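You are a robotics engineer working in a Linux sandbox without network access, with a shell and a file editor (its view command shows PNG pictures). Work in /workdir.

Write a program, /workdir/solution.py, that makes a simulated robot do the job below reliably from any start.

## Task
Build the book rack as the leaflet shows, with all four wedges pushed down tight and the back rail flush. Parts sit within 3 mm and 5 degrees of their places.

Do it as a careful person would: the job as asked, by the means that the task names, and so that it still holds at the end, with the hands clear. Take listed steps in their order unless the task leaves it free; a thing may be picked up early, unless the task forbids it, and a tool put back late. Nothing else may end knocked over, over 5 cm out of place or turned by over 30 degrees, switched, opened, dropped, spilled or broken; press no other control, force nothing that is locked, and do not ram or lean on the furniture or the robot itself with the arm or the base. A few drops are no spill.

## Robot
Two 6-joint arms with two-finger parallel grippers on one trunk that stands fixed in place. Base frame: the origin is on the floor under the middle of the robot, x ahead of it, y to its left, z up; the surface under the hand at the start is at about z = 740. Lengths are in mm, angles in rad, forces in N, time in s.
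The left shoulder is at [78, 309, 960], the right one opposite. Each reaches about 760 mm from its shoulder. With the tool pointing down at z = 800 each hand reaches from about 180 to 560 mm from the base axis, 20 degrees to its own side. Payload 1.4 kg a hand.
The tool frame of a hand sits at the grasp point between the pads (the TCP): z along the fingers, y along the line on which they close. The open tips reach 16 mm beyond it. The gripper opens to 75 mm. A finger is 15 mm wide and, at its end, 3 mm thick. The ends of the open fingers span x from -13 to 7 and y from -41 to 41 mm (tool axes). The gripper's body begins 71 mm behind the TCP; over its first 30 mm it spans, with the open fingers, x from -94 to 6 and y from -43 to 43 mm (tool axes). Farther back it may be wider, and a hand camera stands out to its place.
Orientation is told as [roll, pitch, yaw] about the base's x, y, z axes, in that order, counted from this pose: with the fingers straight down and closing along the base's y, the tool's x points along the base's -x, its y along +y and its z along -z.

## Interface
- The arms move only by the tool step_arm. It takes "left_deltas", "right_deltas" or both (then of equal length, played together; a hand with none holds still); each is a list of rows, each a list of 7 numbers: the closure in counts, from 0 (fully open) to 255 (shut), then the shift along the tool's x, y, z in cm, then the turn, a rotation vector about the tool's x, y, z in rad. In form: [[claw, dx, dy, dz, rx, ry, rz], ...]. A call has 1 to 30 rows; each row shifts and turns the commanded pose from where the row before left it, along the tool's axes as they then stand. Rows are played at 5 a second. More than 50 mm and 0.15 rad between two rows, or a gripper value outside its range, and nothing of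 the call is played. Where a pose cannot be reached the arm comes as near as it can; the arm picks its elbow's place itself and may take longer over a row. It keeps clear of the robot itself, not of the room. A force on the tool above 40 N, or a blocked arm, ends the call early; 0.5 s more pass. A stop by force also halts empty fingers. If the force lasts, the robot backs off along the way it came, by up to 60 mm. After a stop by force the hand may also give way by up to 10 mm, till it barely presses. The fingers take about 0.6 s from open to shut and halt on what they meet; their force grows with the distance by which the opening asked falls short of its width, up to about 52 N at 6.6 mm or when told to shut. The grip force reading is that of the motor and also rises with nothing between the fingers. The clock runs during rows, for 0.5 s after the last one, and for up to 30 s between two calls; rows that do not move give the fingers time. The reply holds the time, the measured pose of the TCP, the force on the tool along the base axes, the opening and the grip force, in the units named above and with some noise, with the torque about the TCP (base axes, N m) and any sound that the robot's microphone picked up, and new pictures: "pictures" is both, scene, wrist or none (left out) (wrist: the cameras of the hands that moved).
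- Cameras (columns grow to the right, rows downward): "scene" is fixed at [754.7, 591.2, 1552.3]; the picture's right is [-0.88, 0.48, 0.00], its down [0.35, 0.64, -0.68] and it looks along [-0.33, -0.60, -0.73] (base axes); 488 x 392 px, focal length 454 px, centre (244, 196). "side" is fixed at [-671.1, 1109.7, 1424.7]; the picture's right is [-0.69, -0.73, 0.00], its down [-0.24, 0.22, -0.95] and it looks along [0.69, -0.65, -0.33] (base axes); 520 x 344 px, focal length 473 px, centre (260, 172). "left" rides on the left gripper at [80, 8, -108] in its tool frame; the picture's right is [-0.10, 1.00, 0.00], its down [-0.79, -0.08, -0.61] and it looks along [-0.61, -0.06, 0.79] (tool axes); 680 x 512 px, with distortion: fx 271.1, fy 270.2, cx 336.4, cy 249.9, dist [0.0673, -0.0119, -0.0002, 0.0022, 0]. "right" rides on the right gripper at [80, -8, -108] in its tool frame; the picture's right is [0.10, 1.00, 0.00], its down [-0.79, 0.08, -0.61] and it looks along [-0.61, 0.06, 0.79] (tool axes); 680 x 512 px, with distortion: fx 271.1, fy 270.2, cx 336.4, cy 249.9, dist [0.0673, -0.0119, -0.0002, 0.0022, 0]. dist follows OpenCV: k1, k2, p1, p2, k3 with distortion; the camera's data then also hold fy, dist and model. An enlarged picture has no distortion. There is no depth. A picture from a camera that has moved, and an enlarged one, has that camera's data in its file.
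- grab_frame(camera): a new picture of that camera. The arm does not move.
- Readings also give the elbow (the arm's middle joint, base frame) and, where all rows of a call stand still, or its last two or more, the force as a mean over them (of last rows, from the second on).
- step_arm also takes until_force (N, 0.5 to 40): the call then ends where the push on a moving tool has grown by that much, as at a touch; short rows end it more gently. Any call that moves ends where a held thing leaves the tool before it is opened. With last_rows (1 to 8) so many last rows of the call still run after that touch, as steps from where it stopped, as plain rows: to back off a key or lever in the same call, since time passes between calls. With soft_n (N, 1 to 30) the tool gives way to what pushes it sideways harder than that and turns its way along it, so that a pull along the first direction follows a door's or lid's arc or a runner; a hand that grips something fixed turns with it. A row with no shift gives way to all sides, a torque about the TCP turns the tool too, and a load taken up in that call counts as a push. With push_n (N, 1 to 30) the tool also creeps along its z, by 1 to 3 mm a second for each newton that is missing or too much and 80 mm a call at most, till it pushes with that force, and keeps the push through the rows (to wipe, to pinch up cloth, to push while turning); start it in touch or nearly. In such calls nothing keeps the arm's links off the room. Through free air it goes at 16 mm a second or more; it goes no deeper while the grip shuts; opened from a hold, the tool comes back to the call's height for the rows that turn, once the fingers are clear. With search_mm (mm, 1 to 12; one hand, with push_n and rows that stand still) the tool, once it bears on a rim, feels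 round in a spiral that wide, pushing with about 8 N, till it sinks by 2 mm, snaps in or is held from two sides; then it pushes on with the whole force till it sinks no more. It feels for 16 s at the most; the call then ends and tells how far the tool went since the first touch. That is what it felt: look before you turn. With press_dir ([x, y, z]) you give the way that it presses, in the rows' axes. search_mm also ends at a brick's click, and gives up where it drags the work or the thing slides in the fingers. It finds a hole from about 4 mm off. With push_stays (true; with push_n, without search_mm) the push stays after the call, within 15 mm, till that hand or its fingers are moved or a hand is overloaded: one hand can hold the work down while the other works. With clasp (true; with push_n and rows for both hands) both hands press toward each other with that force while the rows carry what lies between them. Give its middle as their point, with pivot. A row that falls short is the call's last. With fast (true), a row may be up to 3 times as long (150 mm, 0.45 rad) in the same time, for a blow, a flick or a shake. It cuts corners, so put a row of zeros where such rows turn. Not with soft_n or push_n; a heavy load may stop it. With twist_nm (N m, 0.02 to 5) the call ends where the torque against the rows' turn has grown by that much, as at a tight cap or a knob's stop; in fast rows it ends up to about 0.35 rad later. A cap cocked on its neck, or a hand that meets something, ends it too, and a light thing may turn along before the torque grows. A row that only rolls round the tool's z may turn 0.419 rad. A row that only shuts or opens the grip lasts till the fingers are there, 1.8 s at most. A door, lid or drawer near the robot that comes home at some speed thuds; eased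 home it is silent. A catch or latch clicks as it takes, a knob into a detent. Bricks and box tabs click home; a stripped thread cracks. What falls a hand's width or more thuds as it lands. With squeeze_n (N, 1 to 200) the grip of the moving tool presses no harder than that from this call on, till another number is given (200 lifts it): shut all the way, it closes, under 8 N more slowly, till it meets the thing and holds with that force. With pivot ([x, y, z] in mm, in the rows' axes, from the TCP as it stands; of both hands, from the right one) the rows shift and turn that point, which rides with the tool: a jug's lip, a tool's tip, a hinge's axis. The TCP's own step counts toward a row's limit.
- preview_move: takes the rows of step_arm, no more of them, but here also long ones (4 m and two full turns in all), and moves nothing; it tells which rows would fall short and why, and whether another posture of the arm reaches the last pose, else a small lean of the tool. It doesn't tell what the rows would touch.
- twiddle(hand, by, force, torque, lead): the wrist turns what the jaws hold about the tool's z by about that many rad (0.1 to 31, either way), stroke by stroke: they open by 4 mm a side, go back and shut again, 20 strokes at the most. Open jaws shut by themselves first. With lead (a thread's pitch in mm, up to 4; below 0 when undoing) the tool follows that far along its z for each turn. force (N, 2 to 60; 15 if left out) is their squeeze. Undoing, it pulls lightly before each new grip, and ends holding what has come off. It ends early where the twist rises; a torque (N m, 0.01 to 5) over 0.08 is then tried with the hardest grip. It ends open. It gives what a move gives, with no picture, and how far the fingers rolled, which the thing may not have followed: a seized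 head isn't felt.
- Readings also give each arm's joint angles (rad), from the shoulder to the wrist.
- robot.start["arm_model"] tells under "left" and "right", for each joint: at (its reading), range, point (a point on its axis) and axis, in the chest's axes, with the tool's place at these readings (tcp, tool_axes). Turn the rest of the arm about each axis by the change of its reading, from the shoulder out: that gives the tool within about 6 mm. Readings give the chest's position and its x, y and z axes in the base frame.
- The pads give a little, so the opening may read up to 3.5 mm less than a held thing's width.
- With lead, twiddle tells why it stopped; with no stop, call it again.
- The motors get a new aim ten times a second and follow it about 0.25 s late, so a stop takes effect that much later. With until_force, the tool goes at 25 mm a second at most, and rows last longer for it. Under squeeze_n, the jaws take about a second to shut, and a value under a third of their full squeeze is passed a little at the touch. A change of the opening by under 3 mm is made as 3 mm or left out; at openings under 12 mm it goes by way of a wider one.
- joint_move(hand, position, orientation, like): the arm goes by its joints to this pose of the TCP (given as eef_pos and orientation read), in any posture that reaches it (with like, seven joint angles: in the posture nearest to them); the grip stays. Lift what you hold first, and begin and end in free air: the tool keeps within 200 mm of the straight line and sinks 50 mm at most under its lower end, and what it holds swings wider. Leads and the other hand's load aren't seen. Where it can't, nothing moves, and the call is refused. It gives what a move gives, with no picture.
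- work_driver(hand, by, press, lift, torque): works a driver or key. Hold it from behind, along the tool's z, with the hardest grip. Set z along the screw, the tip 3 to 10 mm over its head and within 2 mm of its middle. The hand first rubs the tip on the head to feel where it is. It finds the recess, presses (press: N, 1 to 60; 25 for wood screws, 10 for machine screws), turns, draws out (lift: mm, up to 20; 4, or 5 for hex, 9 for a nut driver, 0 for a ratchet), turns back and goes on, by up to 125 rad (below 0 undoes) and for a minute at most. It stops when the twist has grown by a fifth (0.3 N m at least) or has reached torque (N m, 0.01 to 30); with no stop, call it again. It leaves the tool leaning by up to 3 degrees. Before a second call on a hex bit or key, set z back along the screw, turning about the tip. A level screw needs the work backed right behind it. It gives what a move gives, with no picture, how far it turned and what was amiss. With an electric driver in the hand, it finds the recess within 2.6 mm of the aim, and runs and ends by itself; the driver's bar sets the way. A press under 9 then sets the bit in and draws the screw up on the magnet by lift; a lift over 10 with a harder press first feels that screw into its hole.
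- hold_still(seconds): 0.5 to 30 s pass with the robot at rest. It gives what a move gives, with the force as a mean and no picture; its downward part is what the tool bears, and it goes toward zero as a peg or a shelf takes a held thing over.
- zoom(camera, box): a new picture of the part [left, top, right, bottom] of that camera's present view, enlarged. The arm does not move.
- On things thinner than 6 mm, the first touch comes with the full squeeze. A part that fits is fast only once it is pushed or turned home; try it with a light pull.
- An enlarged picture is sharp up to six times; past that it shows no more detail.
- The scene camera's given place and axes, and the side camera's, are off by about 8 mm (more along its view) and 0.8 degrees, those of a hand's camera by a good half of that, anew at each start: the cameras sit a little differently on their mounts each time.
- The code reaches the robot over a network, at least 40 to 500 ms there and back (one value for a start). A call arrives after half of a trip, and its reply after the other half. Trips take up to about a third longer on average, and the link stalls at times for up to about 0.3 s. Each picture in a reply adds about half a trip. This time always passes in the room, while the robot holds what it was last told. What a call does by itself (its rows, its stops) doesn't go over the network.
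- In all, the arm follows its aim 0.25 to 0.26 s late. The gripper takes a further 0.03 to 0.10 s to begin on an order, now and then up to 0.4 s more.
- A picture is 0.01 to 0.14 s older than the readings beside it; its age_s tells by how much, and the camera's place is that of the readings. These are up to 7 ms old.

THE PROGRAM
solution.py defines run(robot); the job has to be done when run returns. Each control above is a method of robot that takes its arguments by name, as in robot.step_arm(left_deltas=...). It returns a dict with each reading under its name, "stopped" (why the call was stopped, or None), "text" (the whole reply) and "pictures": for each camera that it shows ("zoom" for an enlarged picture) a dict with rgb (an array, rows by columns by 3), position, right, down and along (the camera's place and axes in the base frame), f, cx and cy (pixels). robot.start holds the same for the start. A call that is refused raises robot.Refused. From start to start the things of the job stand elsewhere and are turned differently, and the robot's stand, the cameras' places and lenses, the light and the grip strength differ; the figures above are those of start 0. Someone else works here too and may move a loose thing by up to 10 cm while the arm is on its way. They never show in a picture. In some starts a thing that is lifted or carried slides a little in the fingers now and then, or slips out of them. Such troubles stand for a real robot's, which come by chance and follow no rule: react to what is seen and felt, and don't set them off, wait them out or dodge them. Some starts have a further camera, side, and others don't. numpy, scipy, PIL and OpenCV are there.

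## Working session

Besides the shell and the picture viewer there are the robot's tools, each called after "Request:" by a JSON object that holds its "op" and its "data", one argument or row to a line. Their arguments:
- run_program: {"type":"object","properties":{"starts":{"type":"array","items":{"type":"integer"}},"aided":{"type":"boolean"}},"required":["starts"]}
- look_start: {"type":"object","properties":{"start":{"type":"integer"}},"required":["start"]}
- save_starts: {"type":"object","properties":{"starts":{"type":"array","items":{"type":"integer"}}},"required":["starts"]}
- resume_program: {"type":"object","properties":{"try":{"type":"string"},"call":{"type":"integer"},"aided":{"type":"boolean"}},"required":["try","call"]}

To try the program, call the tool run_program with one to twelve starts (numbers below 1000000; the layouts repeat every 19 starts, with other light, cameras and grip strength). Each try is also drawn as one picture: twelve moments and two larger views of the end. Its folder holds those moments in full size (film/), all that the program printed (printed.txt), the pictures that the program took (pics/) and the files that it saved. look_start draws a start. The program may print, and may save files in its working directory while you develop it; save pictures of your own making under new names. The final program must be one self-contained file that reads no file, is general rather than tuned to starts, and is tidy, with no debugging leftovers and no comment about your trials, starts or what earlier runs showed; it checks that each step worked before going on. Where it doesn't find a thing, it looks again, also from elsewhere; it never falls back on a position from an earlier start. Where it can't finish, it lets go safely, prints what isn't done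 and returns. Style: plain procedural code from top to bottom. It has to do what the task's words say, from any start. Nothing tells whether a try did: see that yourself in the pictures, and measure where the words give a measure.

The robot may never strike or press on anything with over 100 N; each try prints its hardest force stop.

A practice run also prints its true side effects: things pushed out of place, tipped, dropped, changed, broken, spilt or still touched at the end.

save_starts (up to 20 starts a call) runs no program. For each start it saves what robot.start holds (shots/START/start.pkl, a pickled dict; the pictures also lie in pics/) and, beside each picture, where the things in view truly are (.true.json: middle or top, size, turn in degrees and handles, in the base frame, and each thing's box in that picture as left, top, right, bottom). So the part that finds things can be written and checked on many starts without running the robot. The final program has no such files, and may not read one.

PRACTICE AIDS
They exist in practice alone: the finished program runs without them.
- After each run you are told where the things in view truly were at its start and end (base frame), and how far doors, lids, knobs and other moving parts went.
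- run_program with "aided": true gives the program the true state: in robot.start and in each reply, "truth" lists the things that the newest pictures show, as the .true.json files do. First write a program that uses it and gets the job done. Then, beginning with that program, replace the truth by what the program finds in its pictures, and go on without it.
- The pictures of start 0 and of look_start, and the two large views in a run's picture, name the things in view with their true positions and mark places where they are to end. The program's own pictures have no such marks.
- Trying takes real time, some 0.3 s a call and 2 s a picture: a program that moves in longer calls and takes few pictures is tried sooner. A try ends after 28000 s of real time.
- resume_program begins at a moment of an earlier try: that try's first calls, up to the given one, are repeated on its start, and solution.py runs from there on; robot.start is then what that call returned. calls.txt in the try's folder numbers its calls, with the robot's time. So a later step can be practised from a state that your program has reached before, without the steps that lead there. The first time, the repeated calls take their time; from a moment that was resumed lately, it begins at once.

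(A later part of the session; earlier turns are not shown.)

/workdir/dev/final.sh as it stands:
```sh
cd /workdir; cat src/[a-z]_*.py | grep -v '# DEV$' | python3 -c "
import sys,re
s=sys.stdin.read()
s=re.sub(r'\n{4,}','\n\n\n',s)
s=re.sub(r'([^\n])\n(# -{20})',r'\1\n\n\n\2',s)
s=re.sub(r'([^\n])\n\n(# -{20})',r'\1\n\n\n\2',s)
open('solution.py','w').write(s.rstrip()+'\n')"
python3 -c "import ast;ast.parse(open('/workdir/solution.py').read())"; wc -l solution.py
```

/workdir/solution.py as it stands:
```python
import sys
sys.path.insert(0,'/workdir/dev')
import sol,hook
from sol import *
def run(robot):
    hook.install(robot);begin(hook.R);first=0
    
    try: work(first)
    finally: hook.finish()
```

```bash
cd /workdir && sh dev/final.sh && cp solution.py dev/clean_051.py && rm -rf dev/src_051 && cp -r src dev/src_051 && grep -n -i -E 'open\(|DEV|pickle|import ' solution.py | head -30 && sed -n 1,260p solution.py
```

```text
1739 solution.py
7:from itertools import product
9:import cv2
10:import numpy as np
11:from numpy.linalg import inv, norm, solve
12:from scipy.spatial.transform import Rotation
261:    """A covariance from standard deviations in mm and degrees."""
"""Builds the book rack: shelf, two end boards, four wedges, divider, back rail.

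The arms are soft and their readings are some degrees off, so a Kalman filter holds the pose of every
part, camera and arm. Each picture corrects it by matching the edges of the parts' known shapes.
Lengths are in mm. A pose is a 4 x 4 matrix, a twist is (shift, rotation vector).
"""
from itertools import product

import cv2
import numpy as np
from numpy.linalg import inv, norm, solve
from scipy.spatial.transform import Rotation

cv2.setNumThreads(1)

TABLE = 740.0
DEG = np.pi / 180
HANDS = ("left", "right")
SIDE = {"left": 1, "right": -1}
OTHER = {"left": "right", "right": "left"}


class Trouble(Exception):
    """A step did not work out."""


# ---------------------------------------------------------------- poses

def pose(axes, place):
    M = np.eye(4)
    M[:3, :3], M[:3, 3] = axes, place
    return M


def shift(x=0.0, y=0.0, z=0.0):
    return pose(np.eye(3), (x, y, z))


def turn(x=0.0, y=0.0, z=0.0):
    """The pose of a rotation vector given in degrees."""
    return expo(np.array([0, 0, 0, x, y, z]) * DEG)


def skew(w):
    return np.array([[0, -w[2], w[1]], [w[2], 0, -w[0]], [-w[1], w[0], 0]])


def expo(twist):
    a, W = norm(twist[3:]) + 1e-5, skew(twist[3:])
    b, c = (1 - np.cos(a)) / a ** 2, (a - np.sin(a)) / a ** 3
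    return pose(cv2.Rodrigues(np.array(twist[3:], float))[0], (np.eye(3) + b * W + c * W @ W) @ twist[:3])


def rotvec(M):
    return Rotation.from_matrix(M[:3, :3]).as_rotvec()


def twist_of(M):
    w = rotvec(M)
    W = skew(w)
    return np.r_[(np.eye(3) - W / 2 + W @ W / 12) @ M[:3, 3], w]


def adjoint(M):
    A = np.zeros((6, 6))
    A[:3, :3] = A[3:, 3:] = M[:3, :3]
    A[:3, 3:] = skew(M[:3, 3]) @ M[:3, :3]
    return A


def apply(M, points):
    return np.asarray(points) @ M[:3, :3].T + M[:3, 3]


def blend(A, B, share):
    """The pose that lies this share of the straight way from A to B."""
    axes = A[:3, :3] @ Rotation.from_rotvec(share * rotvec(inv(A) @ B)).as_matrix()
    return pose(axes, A[:3, 3] + share * (B[:3, 3] - A[:3, 3]))


def apart(A, B):
    """Distance in mm and angle in degrees between two poses."""
    return norm(A[:3, 3] - B[:3, 3]), norm(rotvec(inv(A) @ B)) / DEG


def yaw_of(M):
    return np.arctan2(-M[0, 1], M[1, 1]) / DEG


# ---------------------------------------------------------------- shapes
# Axes of every part as it sits in the rack: x to the back, y along the shelf, z up from its lowest point.

def loft(*tubes):
    """Faces and edges of a solid. A tube is a row of cross-sections; the first is the outline, the others are holes."""
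    outline = tubes[0]
    cap = np.cross(outline[0], np.roll(outline[0], -1, 0)).sum(0)
    sense = np.sign(cap @ (outline[-1, 0] - outline[0, 0]))
    cap = sense * cap / norm(cap)
    faces = [([t[0] for t in tubes], -cap), ([t[-1] for t in tubes], cap)]
    edges = []
    for t in tubes:
        u = np.roll(t, -1, 1)
        n = sense * np.cross(u[:-1] - t[:-1], t[1:] - t[:-1])
        n /= norm(n, axis=2, keepdims=True)
        for j in range(t.shape[1]):
            normals = [-cap, *n[:, j], cap]
            edges += [(t[i, j], u[i, j], normals[i], normals[i + 1]) for i in range(len(t))]
            for i in range(len(t) - 1):
                faces.append(([np.array([t[i, j], u[i, j], u[i + 1, j], t[i + 1, j]])], n[i, j]))
                edges.append((t[i, j], t[i + 1, j], n[i, j], n[i, j - 1]))
    return faces, edges


def prism(axes, low, high, outline, *holes):
    """An anticlockwise outline in the plane of the first two axes, drawn out along the third."""
    E = np.eye(3)[["xyz".index(a) for a in axes]]
    loops = [outline] + [h[::-1] for h in holes]
    return loft(*[np.array([[(*p, level) for p in loop] for level in (low, high)]) @ E for loop in loops])


def rect(x0, x1, y0, y1):
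    return [(x0, y0), (x1, y0), (x1, y1), (x0, y1)]


def block(x0, x1, y0, y1, z0, z1):
    return prism("xyz", z0, z1, rect(x0, x1, y0, y1))


def shape(solids, boxes=(), wooden=True):
    """Faces hide things, edges are matched in pictures, boxes and the points on the edges serve to keep clear."""
    edges = np.array([e for s in solids for e in s[1]])
    dots = np.vstack([np.linspace(a, b, int(norm(b - a) / 14) + 2) for a, b in edges[:, :2]])
    dots = dots[np.unique(np.round(dots / 5), axis=0, return_index=True)[1]]
    return {"faces": [f for s in solids for f in s[0]], "edges": edges, "dots": dots,
            "boxes": np.array(boxes, float).reshape(-1, 3, 2), "wooden": wooden}


def joined(*placed):
    """One shape out of several, each shifted to its place."""
    solids = [([([loop + M[:3, 3] for loop in loops], n) for loops, n in s["faces"]], s["edges"] + np.outer((1, 1, 0, 0), M[:3, 3]))
              for s, M in placed]
    return shape(solids, np.vstack([s["boxes"] + M[:3, 3:] for s, M in placed]))


def shelf_shape():
    half = [(60, 110), (46, 110), (46, 153.5), (44.5, 155), (19.5, 155), (18, 153.5), (18, 110)]
    end = half + [(-x, y) for x, y in half[::-1]]
    holes = [rect(x - 5.45, x + 5.45, y - 8.25, y + 8.25) for x in (-32, 32) for y in (-131, 131)]
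    plate = prism("xyz", 25, 39, end + [(-x, -y) for x, y in end], rect(-25.5, 25.5, -6.4, 6.4), *holes)
    runners = [block(x - 6, x + 6, -110, 110, 0, 25) for x in (-49.5, 49.5)]
    return shape([plate] + runners, [(-60, 60, -110, 110, 0, 39), (-46, -18, -155, 155, 25, 39), (18, 46, -155, 155, 25, 39)])


def board_shape():
    outline = [(-66, 0), (-39, 0), (-30, 11), (30, 11), (39, 0), (66, 0), (66, 120), (56, 120), (56, 105.7), (42, 105.7), (42, 120),
               (27.5, 120), (-52, 97), (-66, 84)]
    boxes = [(x, 66, -7.5, 7.5, 0, z) for x, z in ((-66, 97), (-45, 104), (-20, 112), (5, 120))]
    return shape([prism("xzy", -7.5, 7.5, outline, rect(17.3, 46.7, 23.7, 40), rect(-46.7, -17.3, 23.7, 40))], boxes)


def divider_shape():
    outline = [(-60, 11), (-25, 11), (-25, 0), (25, 0), (25, 11), (60, 11), (60, 91), (56, 91), (56, 77), (42, 77), (42, 91),
               (27.3, 91), (-45, 69), (-60, 56)]
    return shape([prism("xzy", -6, 6, outline)], [(x, 60, -6, 6, 11, z) for x, z in ((-60, 70), (-35, 81), (0, 91))])


def rail_shape():
    notches = [p for y, w in ((-117.5, 8.5), (0, 6.8), (117.5, 8.5)) for p in ((y - w, 0), (y - w, 14.5), (y + w, 14.5), (y + w, 0))]
    return shape([prism("yzx", -6, 6, [(-139, 0)] + notches + [(139, 0), (139, 28), (-139, 28)])], [(-6, 6, -139, 139, 0, 28)])


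def wedge_shape():
    sizes = [(0, 3.8, 3.45), (1, 4.8, 4.5), (75.1, 4.8, 9.65), (76, 4.8, 9.1)]
    solid = loft(np.array([[(*p, z) for p in rect(-x, x, -y, y)] for z, x, y in sizes]))
    return shape([solid], [(-5, 5, -7, 7, 0, 38), (-5, 5, -10, 10, 38, 76)])


def finger_solid(side, gap=0.0):
    """A finger in the axes of the tool, from its tip to its base."""
    sizes = [(15.92, 1.52, 5.23, 0.46, 2.2), (14.71, -4.81, 5.97, 0.07, 2.88), (0.9, -17.16, 6.31, 0.08, 5.12),
             (-12.29, -28.96, 6.38, 0.85, 7.45), (-20.47, -36.4, 6.47, 1.34, 10.73), (-40.94, -54.78, 6.47, 2.6, 19.38),
             (-49.17, -68.03, 6.51, 3.11, 22.78), (-57, -94, 6.5, 3.5, 23.7), (-71, -94, 6.5, 3.5, 24)]
    return loft(np.array([[(x, side * (y + gap / 2), z) for x, y in rect(*size)] for z, *size in sizes]))


FINGERS = {side: shape([finger_solid(side)], [(-37, 6, *sorted((0, 11 * side)), -20, 16), (-94, 6, *sorted((0, 24 * side)), -71, -20)])
           for side in (1, -1)}
OPEN_FINGERS = shape([finger_solid(1, 75), finger_solid(-1, 75)], wooden=False)
OPEN_FINGERS["edges"] = OPEN_FINGERS["edges"][OPEN_FINGERS["edges"][:, :2, 2].min(1) > -45]
LINK = shape([block(-45, 45, -45, 45, -15, 115)], [(-45, 45, -45, 45, -15, 115)])
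PALM_BOXES = [(-94, 6, -43, 43, -101, -66), (-74, -14, -30, 30, -200, -101)]
PALM = shape([block(*b) for b in PALM_BOXES + [(-14, 94, -12, 12, -122, -94)]], PALM_BOXES)
STAND_BOXES = [(-80, 80, -28, 28, 0, 17.3), (-80, 80, -668.5, -542, 0, 17.3), (-195, -155, -170, 30, 0, 27.3)]
STANDS = shape([block(*b) for b in STAND_BOXES], STAND_BOXES)
TABLE_RIM = shape([block(-330, -250, -950, 900, -1, 0), block(-330, 500, -950, -868, -1, 0)])
SHELF, BOARD, DIVIDER, RAIL = shelf_shape(), board_shape(), divider_shape(), rail_shape()
WEDGE = wedge_shape()
WEDGES = ["wedge %d" % i for i in range(1, 5)]
SLIM = ["rail", *WEDGES]

# The kit as it comes: each part's shape and its place in the stands, counted from under the left board.
KIT = {"left board": (BOARD, shift(0, 0, 6)), "right board": (BOARD, shift(0, -570, 6)), "divider": (DIVIDER, shift(0, -640, 7.5)),
       **{name: (WEDGE, shift(-175, -145 + 50 * i, 4)) for i, name in enumerate(WEDGES)}}
SHAPES = {"shelf": SHELF, "rail": RAIL, **{name: solid for name, (solid, _) in KIT.items()}}
FULL_STANDS = joined((STANDS, np.eye(4)), *KIT.values())


# ---------------------------------------------------------------- arm geometry

JOINTS = [0, 1, 3, 4, 5, 6]
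JOINT_POINTS = np.array([[0, 0, 919], [20, 0, 960], [20, 0, 1224], [265, 0, 1284], [304.5, 0, 1210], [265, 0, 1174.7]])
JOINT_AXES = np.array([[0, 0, 1], [0, 1, 0], [0, 1, 0], [0, 1, 0], [-1, 0, 0], [0, 0, -1.0]])
JOINT_ZERO = np.array([0, 0, 90, 90, 90, 0]) * DEG
JOINT_RANGE = np.array([[-2.58, 3.01], [-1.53, 2.05], [0.035, 3.05], [-1.536, 1.536], [0.035, 3.1], [-2.059, 2.059]])
DOWN = np.diag([-1.0, 1, -1, 1])
UPPER_ARM, FOREARM = 264.0, np.hypot(245, 60)


def forward(hand, q):
    """The tool's pose at these joint angles, each joint's twist, and a point on each joint."""
    M = shift(60, 300 * SIDE[hand])
    twists, points = np.zeros((6, 6)), np.zeros((6, 3))
    for i in range(6):
        axis = JOINT_AXES[i] * (1 if i in (1, 2, 3) else -SIDE[hand])
        points[i], along = apply(M, JOINT_POINTS[i]), M[:3, :3] @ axis
        twists[:, i] = np.r_[skew(points[i]) @ along, along]
        R = cv2.Rodrigues(axis * (q[i] - JOINT_ZERO[i]))[0]
        M = M @ pose(R, JOINT_POINTS[i] - R @ JOINT_POINTS[i])
    return M @ shift(221, 0, 1043.7) @ DOWN, twists, points


def inverse(hand, M):
    """Joint angles for a tool pose, and the room left to stretch the arm, in mm (below 0: out of reach)."""
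    wrist = apply(M, (-44, 0, -166.3)) - (60, 300 * SIDE[hand], 960)
    swing = np.arctan2(wrist[1], wrist[0])
    R = (turn(z=-swing / DEG) @ M @ DOWN)[:3, :3]
    pitch, roll, spin = np.arctan2(R[0, 2], R[2, 2]), -np.arcsin(np.clip(R[1, 2], -1, 1)), np.arctan2(R[1, 0], R[1, 1])
    out, up = np.hypot(*wrist[:2]) - 20 + 74 * np.sin(pitch), wrist[2] + 74 * np.cos(pitch)
    span = np.hypot(out, up)
    bend = np.arccos(np.clip((span ** 2 - UPPER_ARM ** 2 - FOREARM ** 2) / (2 * UPPER_ARM * FOREARM), -1, 1))
    shoulder = np.arctan2(out, up) - np.arctan2(FOREARM * np.sin(bend), UPPER_ARM + FOREARM * np.cos(bend))
    elbow = bend - np.arctan2(245, 60)
    s = SIDE[hand]
    return JOINT_ZERO + [-s * swing, shoulder, elbow, pitch - shoulder - elbow, s * roll, s * spin], UPPER_ARM + FOREARM - span


def reading(reply, hand):
    axes = Rotation.from_euler("xyz", reply[hand + "_orientation"]).as_matrix()
    return pose(axes, reply[hand + "_eef_pos"]) @ DOWN


# ---------------------------------------------------------------- what is known of the world
# Every thing has six unknowns: a pose on its parent, or for an arm the errors of its joint readings.

things = {}
arms = {}
session = {}


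def spread(x, y, z, rx, ry, rz):
```

Request:
{"op": "run_program", "data": {
  "starts": [195,196,197,198,199,200,201,202,203,204,205,206]
}}

```text
start 195: the program ran to its end; ended at 1174 s after 477 calls; force stops 0; side effects: none; picture: runs/051_start195/film.png
truly, at the start (base frame, mm): maple shelf middle [525.0, 115.0, 759.0], turned 72.0 degrees; walnut end board middle [565.0, 305.0, 806.0], turned -90.0 degrees; walnut end board middle [565.0, -265.0, 806.0], turned -90.0 degrees; cherry wedge middle [390.0, 310.0, 782.0], turned -90.0 degrees; cherry wedge middle [390.0, 260.0, 782.0], turned -90.0 degrees; cherry wedge middle [390.0, 210.0, 782.0], turned -90.0 degrees; cherry wedge middle [390.0, 160.0, 782.0], turned -90.0 degrees; cherry divider middle [565.0, -335.0, 793.0], turned -90.0 degrees; notched back rail middle [393.0, -200.0, 754.0], turned 57.0 degrees
truly, at the end (base frame, mm): maple shelf middle [400.0, -72.0, 759.0], turned 90.0 degrees; walnut end board middle [400.0, 46.0, 800.0], turned -90.0 degrees; walnut end board middle [399.0, -189.0, 800.0], turned -90.0 degrees; cherry wedge middle [431.0, -204.0, 784.0], turned -91.0 degrees; cherry wedge middle [367.0, -204.0, 784.0], turned 90.0 degrees; cherry wedge middle [433.0, 60.0, 784.0], turned -90.0 degrees; cherry wedge middle [369.0, 61.0, 784.0], turned -90.0 degrees; cherry divider middle [400.0, -72.0, 814.0], turned -90.0 degrees; notched back rail middle [448.0, -72.0, 846.0], turned 90.0 degrees; cherry cap middle [420.0, 540.0, 749.0], turned -90.0 degrees; notched strip middle [420.0, 650.0, 748.0], turned -90.0 degrees; grooved post middle [420.0, 780.0, 826.0], turned 180.0 degrees; cherry cap middle [475.0, 540.0, 749.0], turned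 -90.0 degrees; notched strip middle [475.0, 650.0, 748.0], turned -90.0 degrees
The book rack is built.

start 196: the program ran to its end; ended at 1077 s after 453 calls; force stops 0; side effects: none; picture: runs/051_start196/film.png
truly, at the start (base frame, mm): maple shelf middle [558.0, 60.0, 759.0], turned 62.0 degrees; walnut end board middle [565.0, 305.0, 806.0], turned -90.0 degrees; walnut end board middle [565.0, -265.0, 806.0], turned -90.0 degrees; cherry wedge middle [390.0, 310.0, 782.0], turned -90.0 degrees; cherry wedge middle [390.0, 260.0, 782.0], turned -90.0 degrees; cherry wedge middle [390.0, 210.0, 782.0], turned -90.0 degrees; cherry wedge middle [390.0, 160.0, 782.0], turned -90.0 degrees; cherry divider middle [565.0, -335.0, 793.0], turned -90.0 degrees; notched back rail middle [394.0, -255.0, 754.0], turned -60.0 degrees
truly, at the end (base frame, mm): maple shelf middle [401.0, -74.0, 759.0], turned 88.0 degrees; walnut end board middle [404.0, 44.0, 800.0], turned -92.0 degrees; walnut end board middle [398.0, -191.0, 800.0], turned -92.0 degrees; cherry wedge middle [429.0, -207.0, 784.0], turned 88.0 degrees; cherry wedge middle [364.0, -205.0, 784.0], turned 88.0 degrees; cherry wedge middle [437.0, 58.0, 784.0], turned -92.0 degrees; cherry wedge middle [373.0, 60.0, 783.0], turned -92.0 degrees; cherry divider middle [401.0, -74.0, 814.0], turned -91.0 degrees; notched back rail middle [449.0, -75.0, 846.0], turned 88.0 degrees; cherry cap middle [420.0, 540.0, 749.0], turned -90.0 degrees; notched strip middle [420.0, 650.0, 748.0], turned -90.0 degrees; cherry cap middle [475.0, 540.0, 749.0], turned -90.0 degrees; notched strip middle [475.0, 650.0, 748.0], turned -90.0 degrees
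The book rack is built.

start 197: the program ran to its end; ended at 1164 s after 484 calls; force stops 0; side effects: none; picture: runs/051_start197/film.png
truly, at the start (base frame, mm): maple shelf middle [532.0, 233.0, 759.0], turned 109.0 degrees; walnut end board middle [515.0, 455.0, 806.0], turned -90.0 degrees; walnut end board middle [515.0, -115.0, 806.0], turned -90.0 degrees; cherry wedge middle [340.0, 460.0, 782.0], turned -90.0 degrees; cherry wedge middle [340.0, 410.0, 782.0], turned -90.0 degrees; cherry wedge middle [340.0, 360.0, 782.0], turned -90.0 degrees; cherry wedge middle [340.0, 310.0, 782.0], turned -90.0 degrees; cherry divider middle [515.0, -185.0, 793.0], turned -90.0 degrees; notched back rail middle [339.0, -31.0, 754.0], turned 110.0 degrees
truly, at the end (base frame, mm): maple shelf middle [352.0, 81.0, 759.0], turned 90.0 degrees; walnut end board middle [353.0, 199.0, 800.0], turned -90.0 degrees; walnut end board middle [352.0, -36.0, 800.0], turned -90.0 degrees; cherry wedge middle [383.0, -51.0, 784.0], turned 90.0 degrees; cherry wedge middle [319.0, -51.0, 784.0], turned 90.0 degrees; cherry wedge middle [384.0, 214.0, 783.0], turned 90.0 degrees; cherry wedge middle [320.0, 214.0, 784.0], turned -90.0 degrees; cherry divider middle [352.0, 82.0, 814.0], turned -90.0 degrees; notched back rail middle [400.0, 81.0, 846.0], turned 90.0 degrees; cherry cap middle [370.0, 690.0, 749.0], turned -90.0 degrees; cherry cap middle [425.0, 690.0, 749.0], turned -90.0 degrees; notched strip middle [370.0, 800.0, 748.0], turned -90.0 degrees
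The book rack is built.

start 198: the program ran to its end; ended at 1058 s after 462 calls; force stops 0; side effects: none; picture: runs/051_start198/film.png
truly, at the start (base frame, mm): maple shelf middle [538.0, -49.0, 759.0], turned -88.0 degrees; walnut end board middle [565.0, 255.0, 806.0], turned -90.0 degrees; walnut end board middle [565.0, -315.0, 806.0], turned -90.0 degrees; cherry wedge middle [390.0, 260.0, 782.0], turned -90.0 degrees; cherry wedge middle [390.0, 210.0, 782.0], turned -90.0 degrees; cherry wedge middle [390.0, 160.0, 782.0], turned -90.0 degrees; cherry wedge middle [390.0, 110.0, 782.0], turned -90.0 degrees; cherry divider middle [565.0, -385.0, 793.0], turned -90.0 degrees; notched back rail middle [353.0, -102.0, 754.0], turned -114.0 degrees; cherry cap middle [420.0, 490.0, 749.0], turned -90.0 degrees; cherry cap middle [475.0, 490.0, 749.0], turned -90.0 degrees; notched strip middle [420.0, 600.0, 748.0], turned -90.0 degrees; notched strip middle [475.0, 600.0, 748.0], turned -90.0 degrees; cherry cap middle [530.0, 490.0, 749.0], turned -90.0 degrees; grooved post middle [420.0, 730.0, 826.0], turned 180.0 degrees; notched strip middle [530.0, 600.0, 748.0], turned -90.0 degrees
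truly, at the end (base frame, mm): maple shelf middle [404.0, -117.0, 759.0], turned -90.0 degrees; walnut end board middle [404.0, 1.0, 800.0], turned -90.0 degrees; walnut end board middle [405.0, -234.0, 800.0], turned -90.0 degrees; cherry wedge middle [436.0, -249.0, 783.0], turned 90.0 degrees; cherry wedge middle [372.0, -249.0, 783.0], turned -90.0 degrees; cherry wedge middle [436.0, 16.0, 783.0], turned -90.0 degrees; cherry wedge middle [372.0, 16.0, 784.0], turned -90.0 degrees; cherry divider middle [405.0, -117.0, 814.0], turned -90.0 degrees; notched back rail middle [453.0, -117.0, 846.0], turned -90.0 degrees; grooved post middle [420.0, 730.0, 826.0], turned 180.0 degrees; notched strip middle [420.0, 600.0, 748.0], turned -90.0 degrees; cherry cap middle [420.0, 490.0, 749.0], turned -90.0 degrees; grooved post middle [485.0, 730.0, 826.0], turned 90.0 degrees; notched strip middle [475.0, 600.0, 748.0], turned -90.0 degrees; cherry cap middle [475.0, 490.0, 749.0], turned -90.0 degrees
Trouble: the right hand was stopped: stopped in row 7 (right hand): the held thing left the tool; the commanded pose is now the measured one
The book rack is built.

start 199: the program ran to its end; ended at 1141 s after 456 calls; force stops 0; side effects: none; picture: runs/051_start199/film.png
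truly, at the start (base frame, mm): maple shelf middle [565.0, 182.0, 759.0], turned 134.0 degrees; walnut end board middle [565.0, 355.0, 806.0], turned -90.0 degrees; walnut end board middle [565.0, -215.0, 806.0], turned -90.0 degrees; cherry wedge middle [390.0, 360.0, 782.0], turned -90.0 degrees; cherry wedge middle [390.0, 310.0, 782.0], turned -90.0 degrees; cherry wedge middle [390.0, 260.0, 782.0], turned -90.0 degrees; cherry wedge middle [390.0, 210.0, 782.0], turned -90.0 degrees; cherry divider middle [565.0, -285.0, 793.0], turned -90.0 degrees; notched back rail middle [404.0, -173.0, 754.0], turned 78.0 degrees; cherry cap middle [420.0, 590.0, 749.0], turned -90.0 degrees; cherry cap middle [475.0, 590.0, 749.0], turned -90.0 degrees; cherry cap middle [530.0, 590.0, 749.0], turned -90.0 degrees
truly, at the end (base frame, mm): maple shelf middle [408.0, -21.0, 759.0], turned 89.0 degrees; walnut end board middle [410.0, 97.0, 800.0], turned -91.0 degrees; walnut end board middle [406.0, -138.0, 800.0], turned -91.0 degrees; cherry wedge middle [438.0, -154.0, 784.0], turned -91.0 degrees; cherry wedge middle [374.0, -153.0, 784.0], turned 89.0 degrees; cherry wedge middle [443.0, 111.0, 783.0], turned -91.0 degrees; cherry wedge middle [378.0, 112.0, 784.0], turned -91.0 degrees; cherry divider middle [408.0, -21.0, 814.0], turned -91.0 degrees; notched back rail middle [456.0, -22.0, 846.0], turned 89.0 degrees; cherry cap middle [420.0, 590.0, 749.0], turned -90.0 degrees; notched strip middle [420.0, 700.0, 748.0], turned -90.0 degrees; cherry cap middle [475.0, 590.0, 749.0], turned -90.0 degrees
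The book rack is built.

start 200: the program ran to its end; ended at 1131 s after 458 calls; force stops 0; side effects: none; picture: runs/051_start200/film.png
truly, at the start (base frame, mm): maple shelf middle [563.0, -43.0, 759.0], turned -55.0 degrees; walnut end board middle [565.0, 305.0, 806.0], turned -90.0 degrees; walnut end board middle [565.0, -265.0, 806.0], turned -90.0 degrees; cherry wedge middle [390.0, 310.0, 782.0], turned -90.0 degrees; cherry wedge middle [390.0, 260.0, 782.0], turned -90.0 degrees; cherry wedge middle [390.0, 210.0, 782.0], turned -90.0 degrees; cherry wedge middle [390.0, 160.0, 782.0], turned -90.0 degrees; cherry divider middle [565.0, -335.0, 793.0], turned -90.0 degrees; notched back rail middle [357.0, -125.0, 754.0], turned -102.0 degrees
truly, at the end (base frame, mm): maple shelf middle [401.0, -71.0, 759.0], turned -90.0 degrees; walnut end board middle [400.0, 47.0, 800.0], turned -90.0 degrees; walnut end board middle [402.0, -188.0, 800.0], turned -90.0 degrees; cherry wedge middle [434.0, -203.0, 783.0], turned -90.0 degrees; cherry wedge middle [370.0, -203.0, 783.0], turned 90.0 degrees; cherry wedge middle [432.0, 62.0, 783.0], turned -89.0 degrees; cherry wedge middle [367.0, 61.0, 783.0], turned -90.0 degrees; cherry divider middle [401.0, -70.0, 814.0], turned -90.0 degrees; notched back rail middle [449.0, -70.0, 846.0], turned -90.0 degrees; cherry cap middle [420.0, 540.0, 749.0], turned -90.0 degrees; notched strip middle [420.0, 650.0, 748.0], turned -90.0 degrees; grooved post middle [420.0, 780.0, 826.0], turned -180.0 degrees; cherry cap middle [475.0, 540.0, 749.0], turned -90.0 degrees; notched strip middle [475.0, 650.0, 748.0], turned -90.0 degrees
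The book rack is built.

start 201: the program ran to its end; ended at 1091 s after 443 calls; force stops 0; side effects: none; picture: runs/051_start201/film.png
truly, at the start (base frame, mm): maple shelf middle [508.0, 89.0, 759.0], turned -101.0 degrees; walnut end board middle [515.0, 355.0, 806.0], turned -90.0 degrees; walnut end board middle [515.0, -215.0, 806.0], turned -90.0 degrees; cherry wedge middle [340.0, 360.0, 782.0], turned -90.0 degrees; cherry wedge middle [340.0, 310.0, 782.0], turned -90.0 degrees; cherry wedge middle [340.0, 260.0, 782.0], turned -90.0 degrees; cherry wedge middle [340.0, 210.0, 782.0], turned -90.0 degrees; cherry divider middle [515.0, -285.0, 793.0], turned -90.0 degrees; notched back rail middle [364.0, 12.0, 754.0], turned 86.0 degrees; cherry cap middle [370.0, 590.0, 749.0], turned -90.0 degrees; cherry cap middle [425.0, 590.0, 749.0], turned -90.0 degrees; cherry cap middle [480.0, 590.0, 749.0], turned -90.0 degrees
truly, at the end (base frame, mm): maple shelf middle [352.0, -22.0, 759.0], turned -91.0 degrees; walnut end board middle [353.0, 95.0, 800.0], turned -91.0 degrees; walnut end board middle [350.0, -140.0, 800.0], turned -91.0 degrees; cherry wedge middle [381.0, -155.0, 784.0], turned -91.0 degrees; cherry wedge middle [317.0, -154.0, 783.0], turned 89.0 degrees; cherry wedge middle [386.0, 110.0, 783.0], turned -91.0 degrees; cherry wedge middle [322.0, 111.0, 784.0], turned -91.0 degrees; cherry divider middle [352.0, -22.0, 814.0], turned -91.0 degrees; notched back rail middle [400.0, -23.0, 846.0], turned 89.0 degrees; cherry cap middle [370.0, 590.0, 749.0], turned -90.0 degrees; notched strip middle [370.0, 700.0, 748.0], turned -90.0 degrees; grooved post middle [370.0, 830.0, 826.0], turned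 -180.0 degrees; cherry cap middle [425.0, 590.0, 749.0], turned -90.0 degrees; notched strip middle [425.0, 700.0, 748.0], turned -90.0 degrees; grooved post middle [435.0, 830.0, 826.0], turned 90.0 degrees
The book rack is built.

start 202: the program ran to its end; ended at 1091 s after 453 calls; force stops 0; side effects: none; picture: runs/051_start202/film.png
truly, at the start (base frame, mm): maple shelf middle [598.0, 53.0, 759.0], turned -113.0 degrees; walnut end board middle [565.0, 305.0, 806.0], turned -90.0 degrees; walnut end board middle [565.0, -265.0, 806.0], turned -90.0 degrees; cherry wedge middle [390.0, 310.0, 782.0], turned -90.0 degrees; cherry wedge middle [390.0, 260.0, 782.0], turned -90.0 degrees; cherry wedge middle [390.0, 210.0, 782.0], turned -90.0 degrees; cherry wedge middle [390.0, 160.0, 782.0], turned -90.0 degrees; cherry divider middle [565.0, -335.0, 793.0], turned -90.0 degrees; notched back rail middle [446.0, -80.0, 754.0], turned -89.0 degrees; cherry cap middle [420.0, 540.0, 749.0], turned -90.0 degrees; cherry cap middle [475.0, 540.0, 749.0], turned -90.0 degrees; notched strip middle [420.0, 650.0, 748.0], turned -90.0 degrees; notched strip middle [475.0, 650.0, 748.0], turned -90.0 degrees; cherry cap middle [530.0, 540.0, 749.0], turned -90.0 degrees; grooved post middle [420.0, 780.0, 826.0], turned -180.0 degrees; notched strip middle [530.0, 650.0, 748.0], turned -90.0 degrees
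truly, at the end (base frame, mm): maple shelf middle [401.0, -74.0, 759.0], turned -90.0 degrees; walnut end board middle [401.0, 44.0, 800.0], turned -90.0 degrees; walnut end board middle [401.0, -191.0, 800.0], turned -90.0 degrees; cherry wedge middle [432.0, -206.0, 783.0], turned -90.0 degrees; cherry wedge middle [368.0, -206.0, 784.0], turned 90.0 degrees; cherry wedge middle [433.0, 59.0, 784.0], turned -90.0 degrees; cherry wedge middle [369.0, 59.0, 783.0], turned -90.0 degrees; cherry divider middle [401.0, -74.0, 814.0], turned -90.0 degrees; notched back rail middle [449.0, -74.0, 846.0], turned -90.0 degrees; cherry cap middle [420.0, 540.0, 749.0], turned -90.0 degrees; notched strip middle [420.0, 650.0, 748.0], turned -90.0 degrees; grooved post middle [420.0, 780.0, 826.0], turned -180.0 degrees; cherry cap middle [475.0, 540.0, 749.0], turned -90.0 degrees; notched strip middle [475.0, 650.0, 748.0], turned -90.0 degrees
The book rack is built.

start 203: the program ran to its end; ended at 1172 s after 430 calls; force stops 0; side effects: none; picture: runs/051_start203/film.png
truly, at the start (base frame, mm): maple shelf middle [497.0, 34.0, 759.0], turned -88.0 degrees; walnut end board middle [515.0, 305.0, 806.0], turned -90.0 degrees; walnut end board middle [515.0, -265.0, 806.0], turned -90.0 degrees; cherry wedge middle [340.0, 310.0, 782.0], turned -90.0 degrees; cherry wedge middle [340.0, 260.0, 782.0], turned -90.0 degrees; cherry wedge middle [340.0, 210.0, 782.0], turned -90.0 degrees; cherry wedge middle [340.0, 160.0, 782.0], turned -90.0 degrees; cherry divider middle [515.0, -335.0, 793.0], turned -90.0 degrees; notched back rail middle [348.0, -238.0, 754.0], turned 113.0 degrees
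truly, at the end (base frame, mm): maple shelf middle [353.0, -71.0, 759.0], turned -91.0 degrees; walnut end board middle [355.0, 47.0, 800.0], turned -91.0 degrees; walnut end board middle [351.0, -188.0, 800.0], turned -91.0 degrees; cherry wedge middle [382.0, -204.0, 784.0], turned -91.0 degrees; cherry wedge middle [318.0, -202.0, 783.0], turned -91.0 degrees; cherry wedge middle [387.0, 61.0, 784.0], turned -91.0 degrees; cherry wedge middle [323.0, 62.0, 784.0], turned -91.0 degrees; cherry divider middle [353.0, -71.0, 814.0], turned -91.0 degrees; notched back rail middle [402.0, -72.0, 846.0], turned -91.0 degrees; cherry cap middle [370.0, 540.0, 749.0], turned -90.0 degrees; notched strip middle [370.0, 650.0, 748.0], turned -90.0 degrees; grooved post middle [370.0, 780.0, 826.0], turned -180.0 degrees; cherry cap middle [425.0, 540.0, 749.0], turned -90.0 degrees; notched strip middle [425.0, 650.0, 748.0], turned -90.0 degrees; grooved post middle [435.0, 780.0, 826.0], turned 90.0 degrees; cherry cap middle [480.0, 540.0, 749.0], turned -90.0 degrees
The book rack is built.

start 204: the program ran to its end; ended at 1251 s after 453 calls; force stops 0; side effects: none; picture: runs/051_start204/film.png
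truly, at the start (base frame, mm): maple shelf middle [568.0, -21.0, 759.0], turned -71.0 degrees; walnut end board middle [565.0, 305.0, 806.0], turned -90.0 degrees; walnut end board middle [565.0, -265.0, 806.0], turned -90.0 degrees; cherry wedge middle [390.0, 310.0, 782.0], turned -90.0 degrees; cherry wedge middle [390.0, 260.0, 782.0], turned -90.0 degrees; cherry wedge middle [390.0, 210.0, 782.0], turned -90.0 degrees; cherry wedge middle [390.0, 160.0, 782.0], turned -90.0 degrees; cherry divider middle [565.0, -335.0, 793.0], turned -90.0 degrees; notched back rail middle [384.0, -147.0, 754.0], turned 79.0 degrees; cherry cap middle [420.0, 540.0, 749.0], turned -90.0 degrees; cherry cap middle [475.0, 540.0, 749.0], turned -90.0 degrees; notched strip middle [420.0, 650.0, 748.0], turned -90.0 degrees; cherry cap middle [530.0, 540.0, 749.0], turned -90.0 degrees; notched strip middle [475.0, 650.0, 748.0], turned -90.0 degrees; grooved post middle [420.0, 780.0, 826.0], turned -180.0 degrees; notched strip middle [530.0, 650.0, 748.0], turned -90.0 degrees
truly, at the end (base frame, mm): maple shelf middle [400.0, -73.0, 759.0], turned -92.0 degrees; walnut end board middle [404.0, 44.0, 800.0], turned -92.0 degrees; walnut end board middle [397.0, -191.0, 800.0], turned -92.0 degrees; cherry wedge middle [428.0, -207.0, 783.0], turned -92.0 degrees; cherry wedge middle [364.0, -204.0, 783.0], turned 88.0 degrees; cherry wedge middle [437.0, 58.0, 784.0], turned -92.0 degrees; cherry wedge middle [373.0, 60.0, 784.0], turned -92.0 degrees; cherry divider middle [401.0, -73.0, 814.0], turned -92.0 degrees; notched back rail middle [449.0, -75.0, 846.0], turned 88.0 degrees; cherry cap middle [420.0, 540.0, 749.0], turned -90.0 degrees; notched strip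 middle [420.0, 650.0, 748.0], turned -90.0 degrees; grooved post middle [420.0, 780.0, 826.0], turned -180.0 degrees; cherry cap middle [475.0, 540.0, 749.0], turned -90.0 degrees; notched strip middle [475.0, 650.0, 748.0], turned -90.0 degrees
The book rack is built.

start 205: the program ran to its end; ended at 1079 s after 453 calls; force stops 0; side effects: none; picture: runs/051_start205/film.png
truly, at the start (base frame, mm): maple shelf middle [465.0, 176.0, 759.0], turned 87.0 degrees; walnut end board middle [515.0, 355.0, 806.0], turned -90.0 degrees; walnut end board middle [515.0, -215.0, 806.0], turned -90.0 degrees; cherry wedge middle [340.0, 360.0, 782.0], turned -90.0 degrees; cherry wedge middle [340.0, 310.0, 782.0], turned -90.0 degrees; cherry wedge middle [340.0, 260.0, 782.0], turned -90.0 degrees; cherry wedge middle [340.0, 210.0, 782.0], turned -90.0 degrees; cherry divider middle [515.0, -285.0, 793.0], turned -90.0 degrees; notched back rail middle [333.0, -169.0, 754.0], turned 107.0 degrees; book rack leaflet middle [696.0, 104.0, 873.0], turned -83.0 degrees
truly, at the end (base frame, mm): maple shelf middle [351.0, -24.0, 759.0], turned 89.0 degrees; walnut end board middle [353.0, 94.0, 800.0], turned -91.0 degrees; walnut end board middle [349.0, -141.0, 800.0], turned -91.0 degrees; cherry wedge middle [380.0, -157.0, 784.0], turned -91.0 degrees; cherry wedge middle [316.0, -156.0, 783.0], turned 89.0 degrees; cherry wedge middle [385.0, 108.0, 783.0], turned -91.0 degrees; cherry wedge middle [321.0, 109.0, 783.0], turned -91.0 degrees; cherry divider middle [351.0, -24.0, 814.0], turned -91.0 degrees; notched back rail middle [399.0, -25.0, 846.0], turned 89.0 degrees; cherry cap middle [370.0, 590.0, 749.0], turned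 -90.0 degrees; notched strip middle [370.0, 700.0, 748.0], turned -90.0 degrees; grooved post middle [370.0, 830.0, 826.0], turned -180.0 degrees; cherry cap middle [425.0, 590.0, 749.0], turned -90.0 degrees; notched strip middle [425.0, 700.0, 748.0], turned -90.0 degrees; grooved post middle [435.0, 830.0, 826.0], turned 90.0 degrees
The book rack is built.

start 206: the program ran to its end; ended at 1388 s after 533 calls; force stops 0; side effects: none; picture: runs/051_start206/film.png
truly, at the start (base frame, mm): maple shelf middle [544.0, -61.0, 759.0], turned 108.0 degrees; walnut end board middle [515.0, 255.0, 806.0], turned -90.0 degrees; walnut end board middle [515.0, -315.0, 806.0], turned -90.0 degrees; cherry wedge middle [340.0, 260.0, 782.0], turned -90.0 degrees; cherry wedge middle [340.0, 210.0, 782.0], turned -90.0 degrees; cherry wedge middle [340.0, 160.0, 782.0], turned -90.0 degrees; cherry wedge middle [340.0, 110.0, 782.0], turned -90.0 degrees; cherry divider middle [515.0, -385.0, 793.0], turned -90.0 degrees; notched back rail middle [315.0, -62.0, 754.0], turned -74.0 degrees; cherry cap middle [370.0, 490.0, 749.0], turned -90.0 degrees; cherry cap middle [425.0, 490.0, 749.0], turned -90.0 degrees
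truly, at the end (base frame, mm): maple shelf middle [354.0, -124.0, 759.0], turned 92.0 degrees; walnut end board middle [349.0, -6.0, 800.0], turned -88.0 degrees; walnut end board middle [359.0, -241.0, 800.0], turned -88.0 degrees; cherry wedge middle [392.0, -255.0, 784.0], turned 93.0 degrees; cherry wedge middle [328.0, -257.0, 784.0], turned -88.0 degrees; cherry wedge middle [380.0, 10.0, 784.0], turned -87.0 degrees; cherry wedge middle [317.0, 7.0, 784.0], turned -88.0 degrees; cherry divider middle [354.0, -124.0, 814.0], turned -87.0 degrees; notched back rail middle [402.0, -122.0, 846.0], turned -88.0 degrees; grooved post middle [370.0, 730.0, 826.0], turned 180.0 degrees; notched strip middle [370.0, 600.0, 748.0], turned -90.0 degrees; cherry cap middle [370.0, 490.0, 749.0], turned -90.0 degrees; grooved post middle [435.0, 730.0, 826.0], turned 90.0 degrees; notched strip middle [425.0, 600.0, 748.0], turned -90.0 degrees; cherry cap middle [425.0, 490.0, 749.0], turned -90.0 degrees; battery tea light middle [335.0, 890.0, 760.0], turned -90.0 degrees
Trouble: the rail does not go in
The book rack is built.
```

View /workdir/runs/051_start198/film.png

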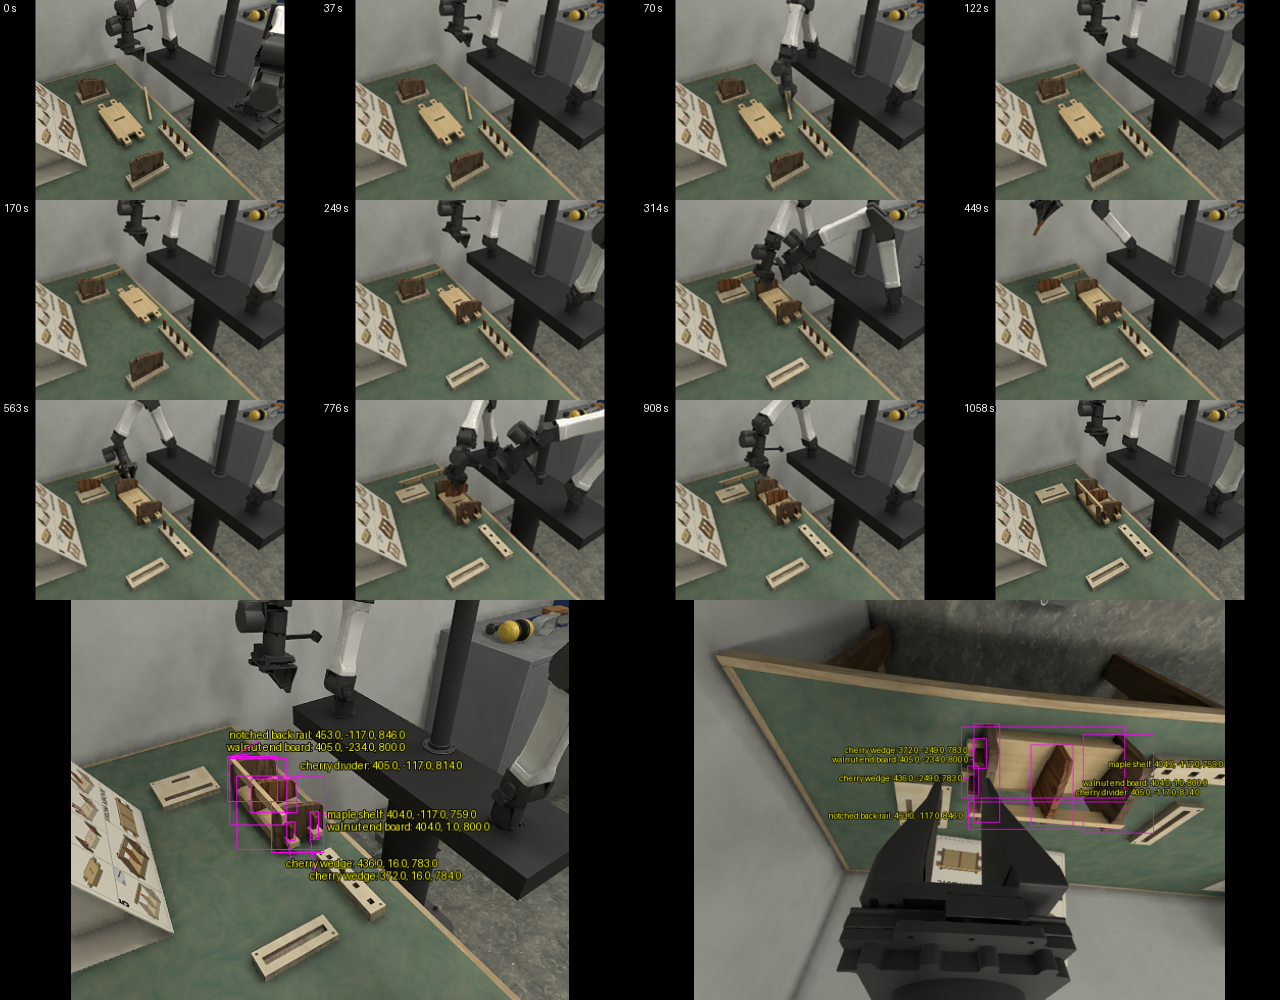

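View /workdir/runs/051_start206/film.png

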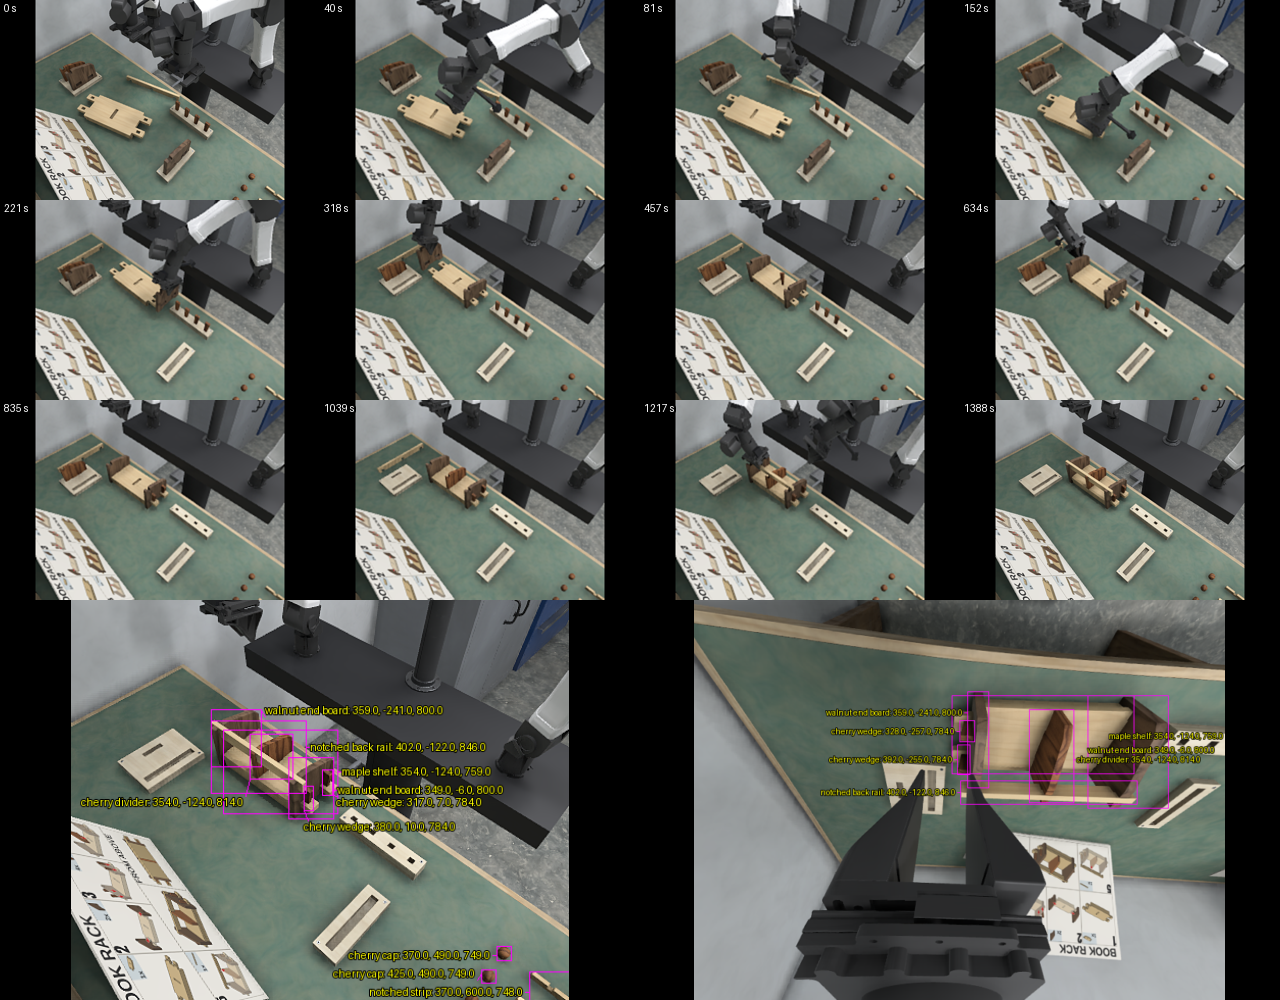

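```bash
cd /workdir; ls runs/051_start198 runs/051_start198/film; cat runs/051_start198/printed.txt; grep -n -i 'left the tool' runs/051_start198/calls.txt | head; head -5 runs/051_start198/calls.txt | cut -c1-300
```

```text
runs/051_start198:
calls.txt
film
film.png
pics
printed.txt
solution.py

runs/051_start198/film:
00_0s.png
01_37s.png
02_70s.png
03_122s.png
04_170s.png
05_249s.png
06_314s.png
07_449s.png
08_563s.png
09_776s.png
10_908s.png
11_1058s.png
Trouble: the right hand was stopped: stopped in row 7 (right hand): the held thing left the tool; the commanded pose is now the measured one
The book rack is built.
1 4.5 s step_arm
2 7.1 s step_arm
3 7.2 s grab_frame
4 9.3 s grab_frame
5 10.7 s zoom
```

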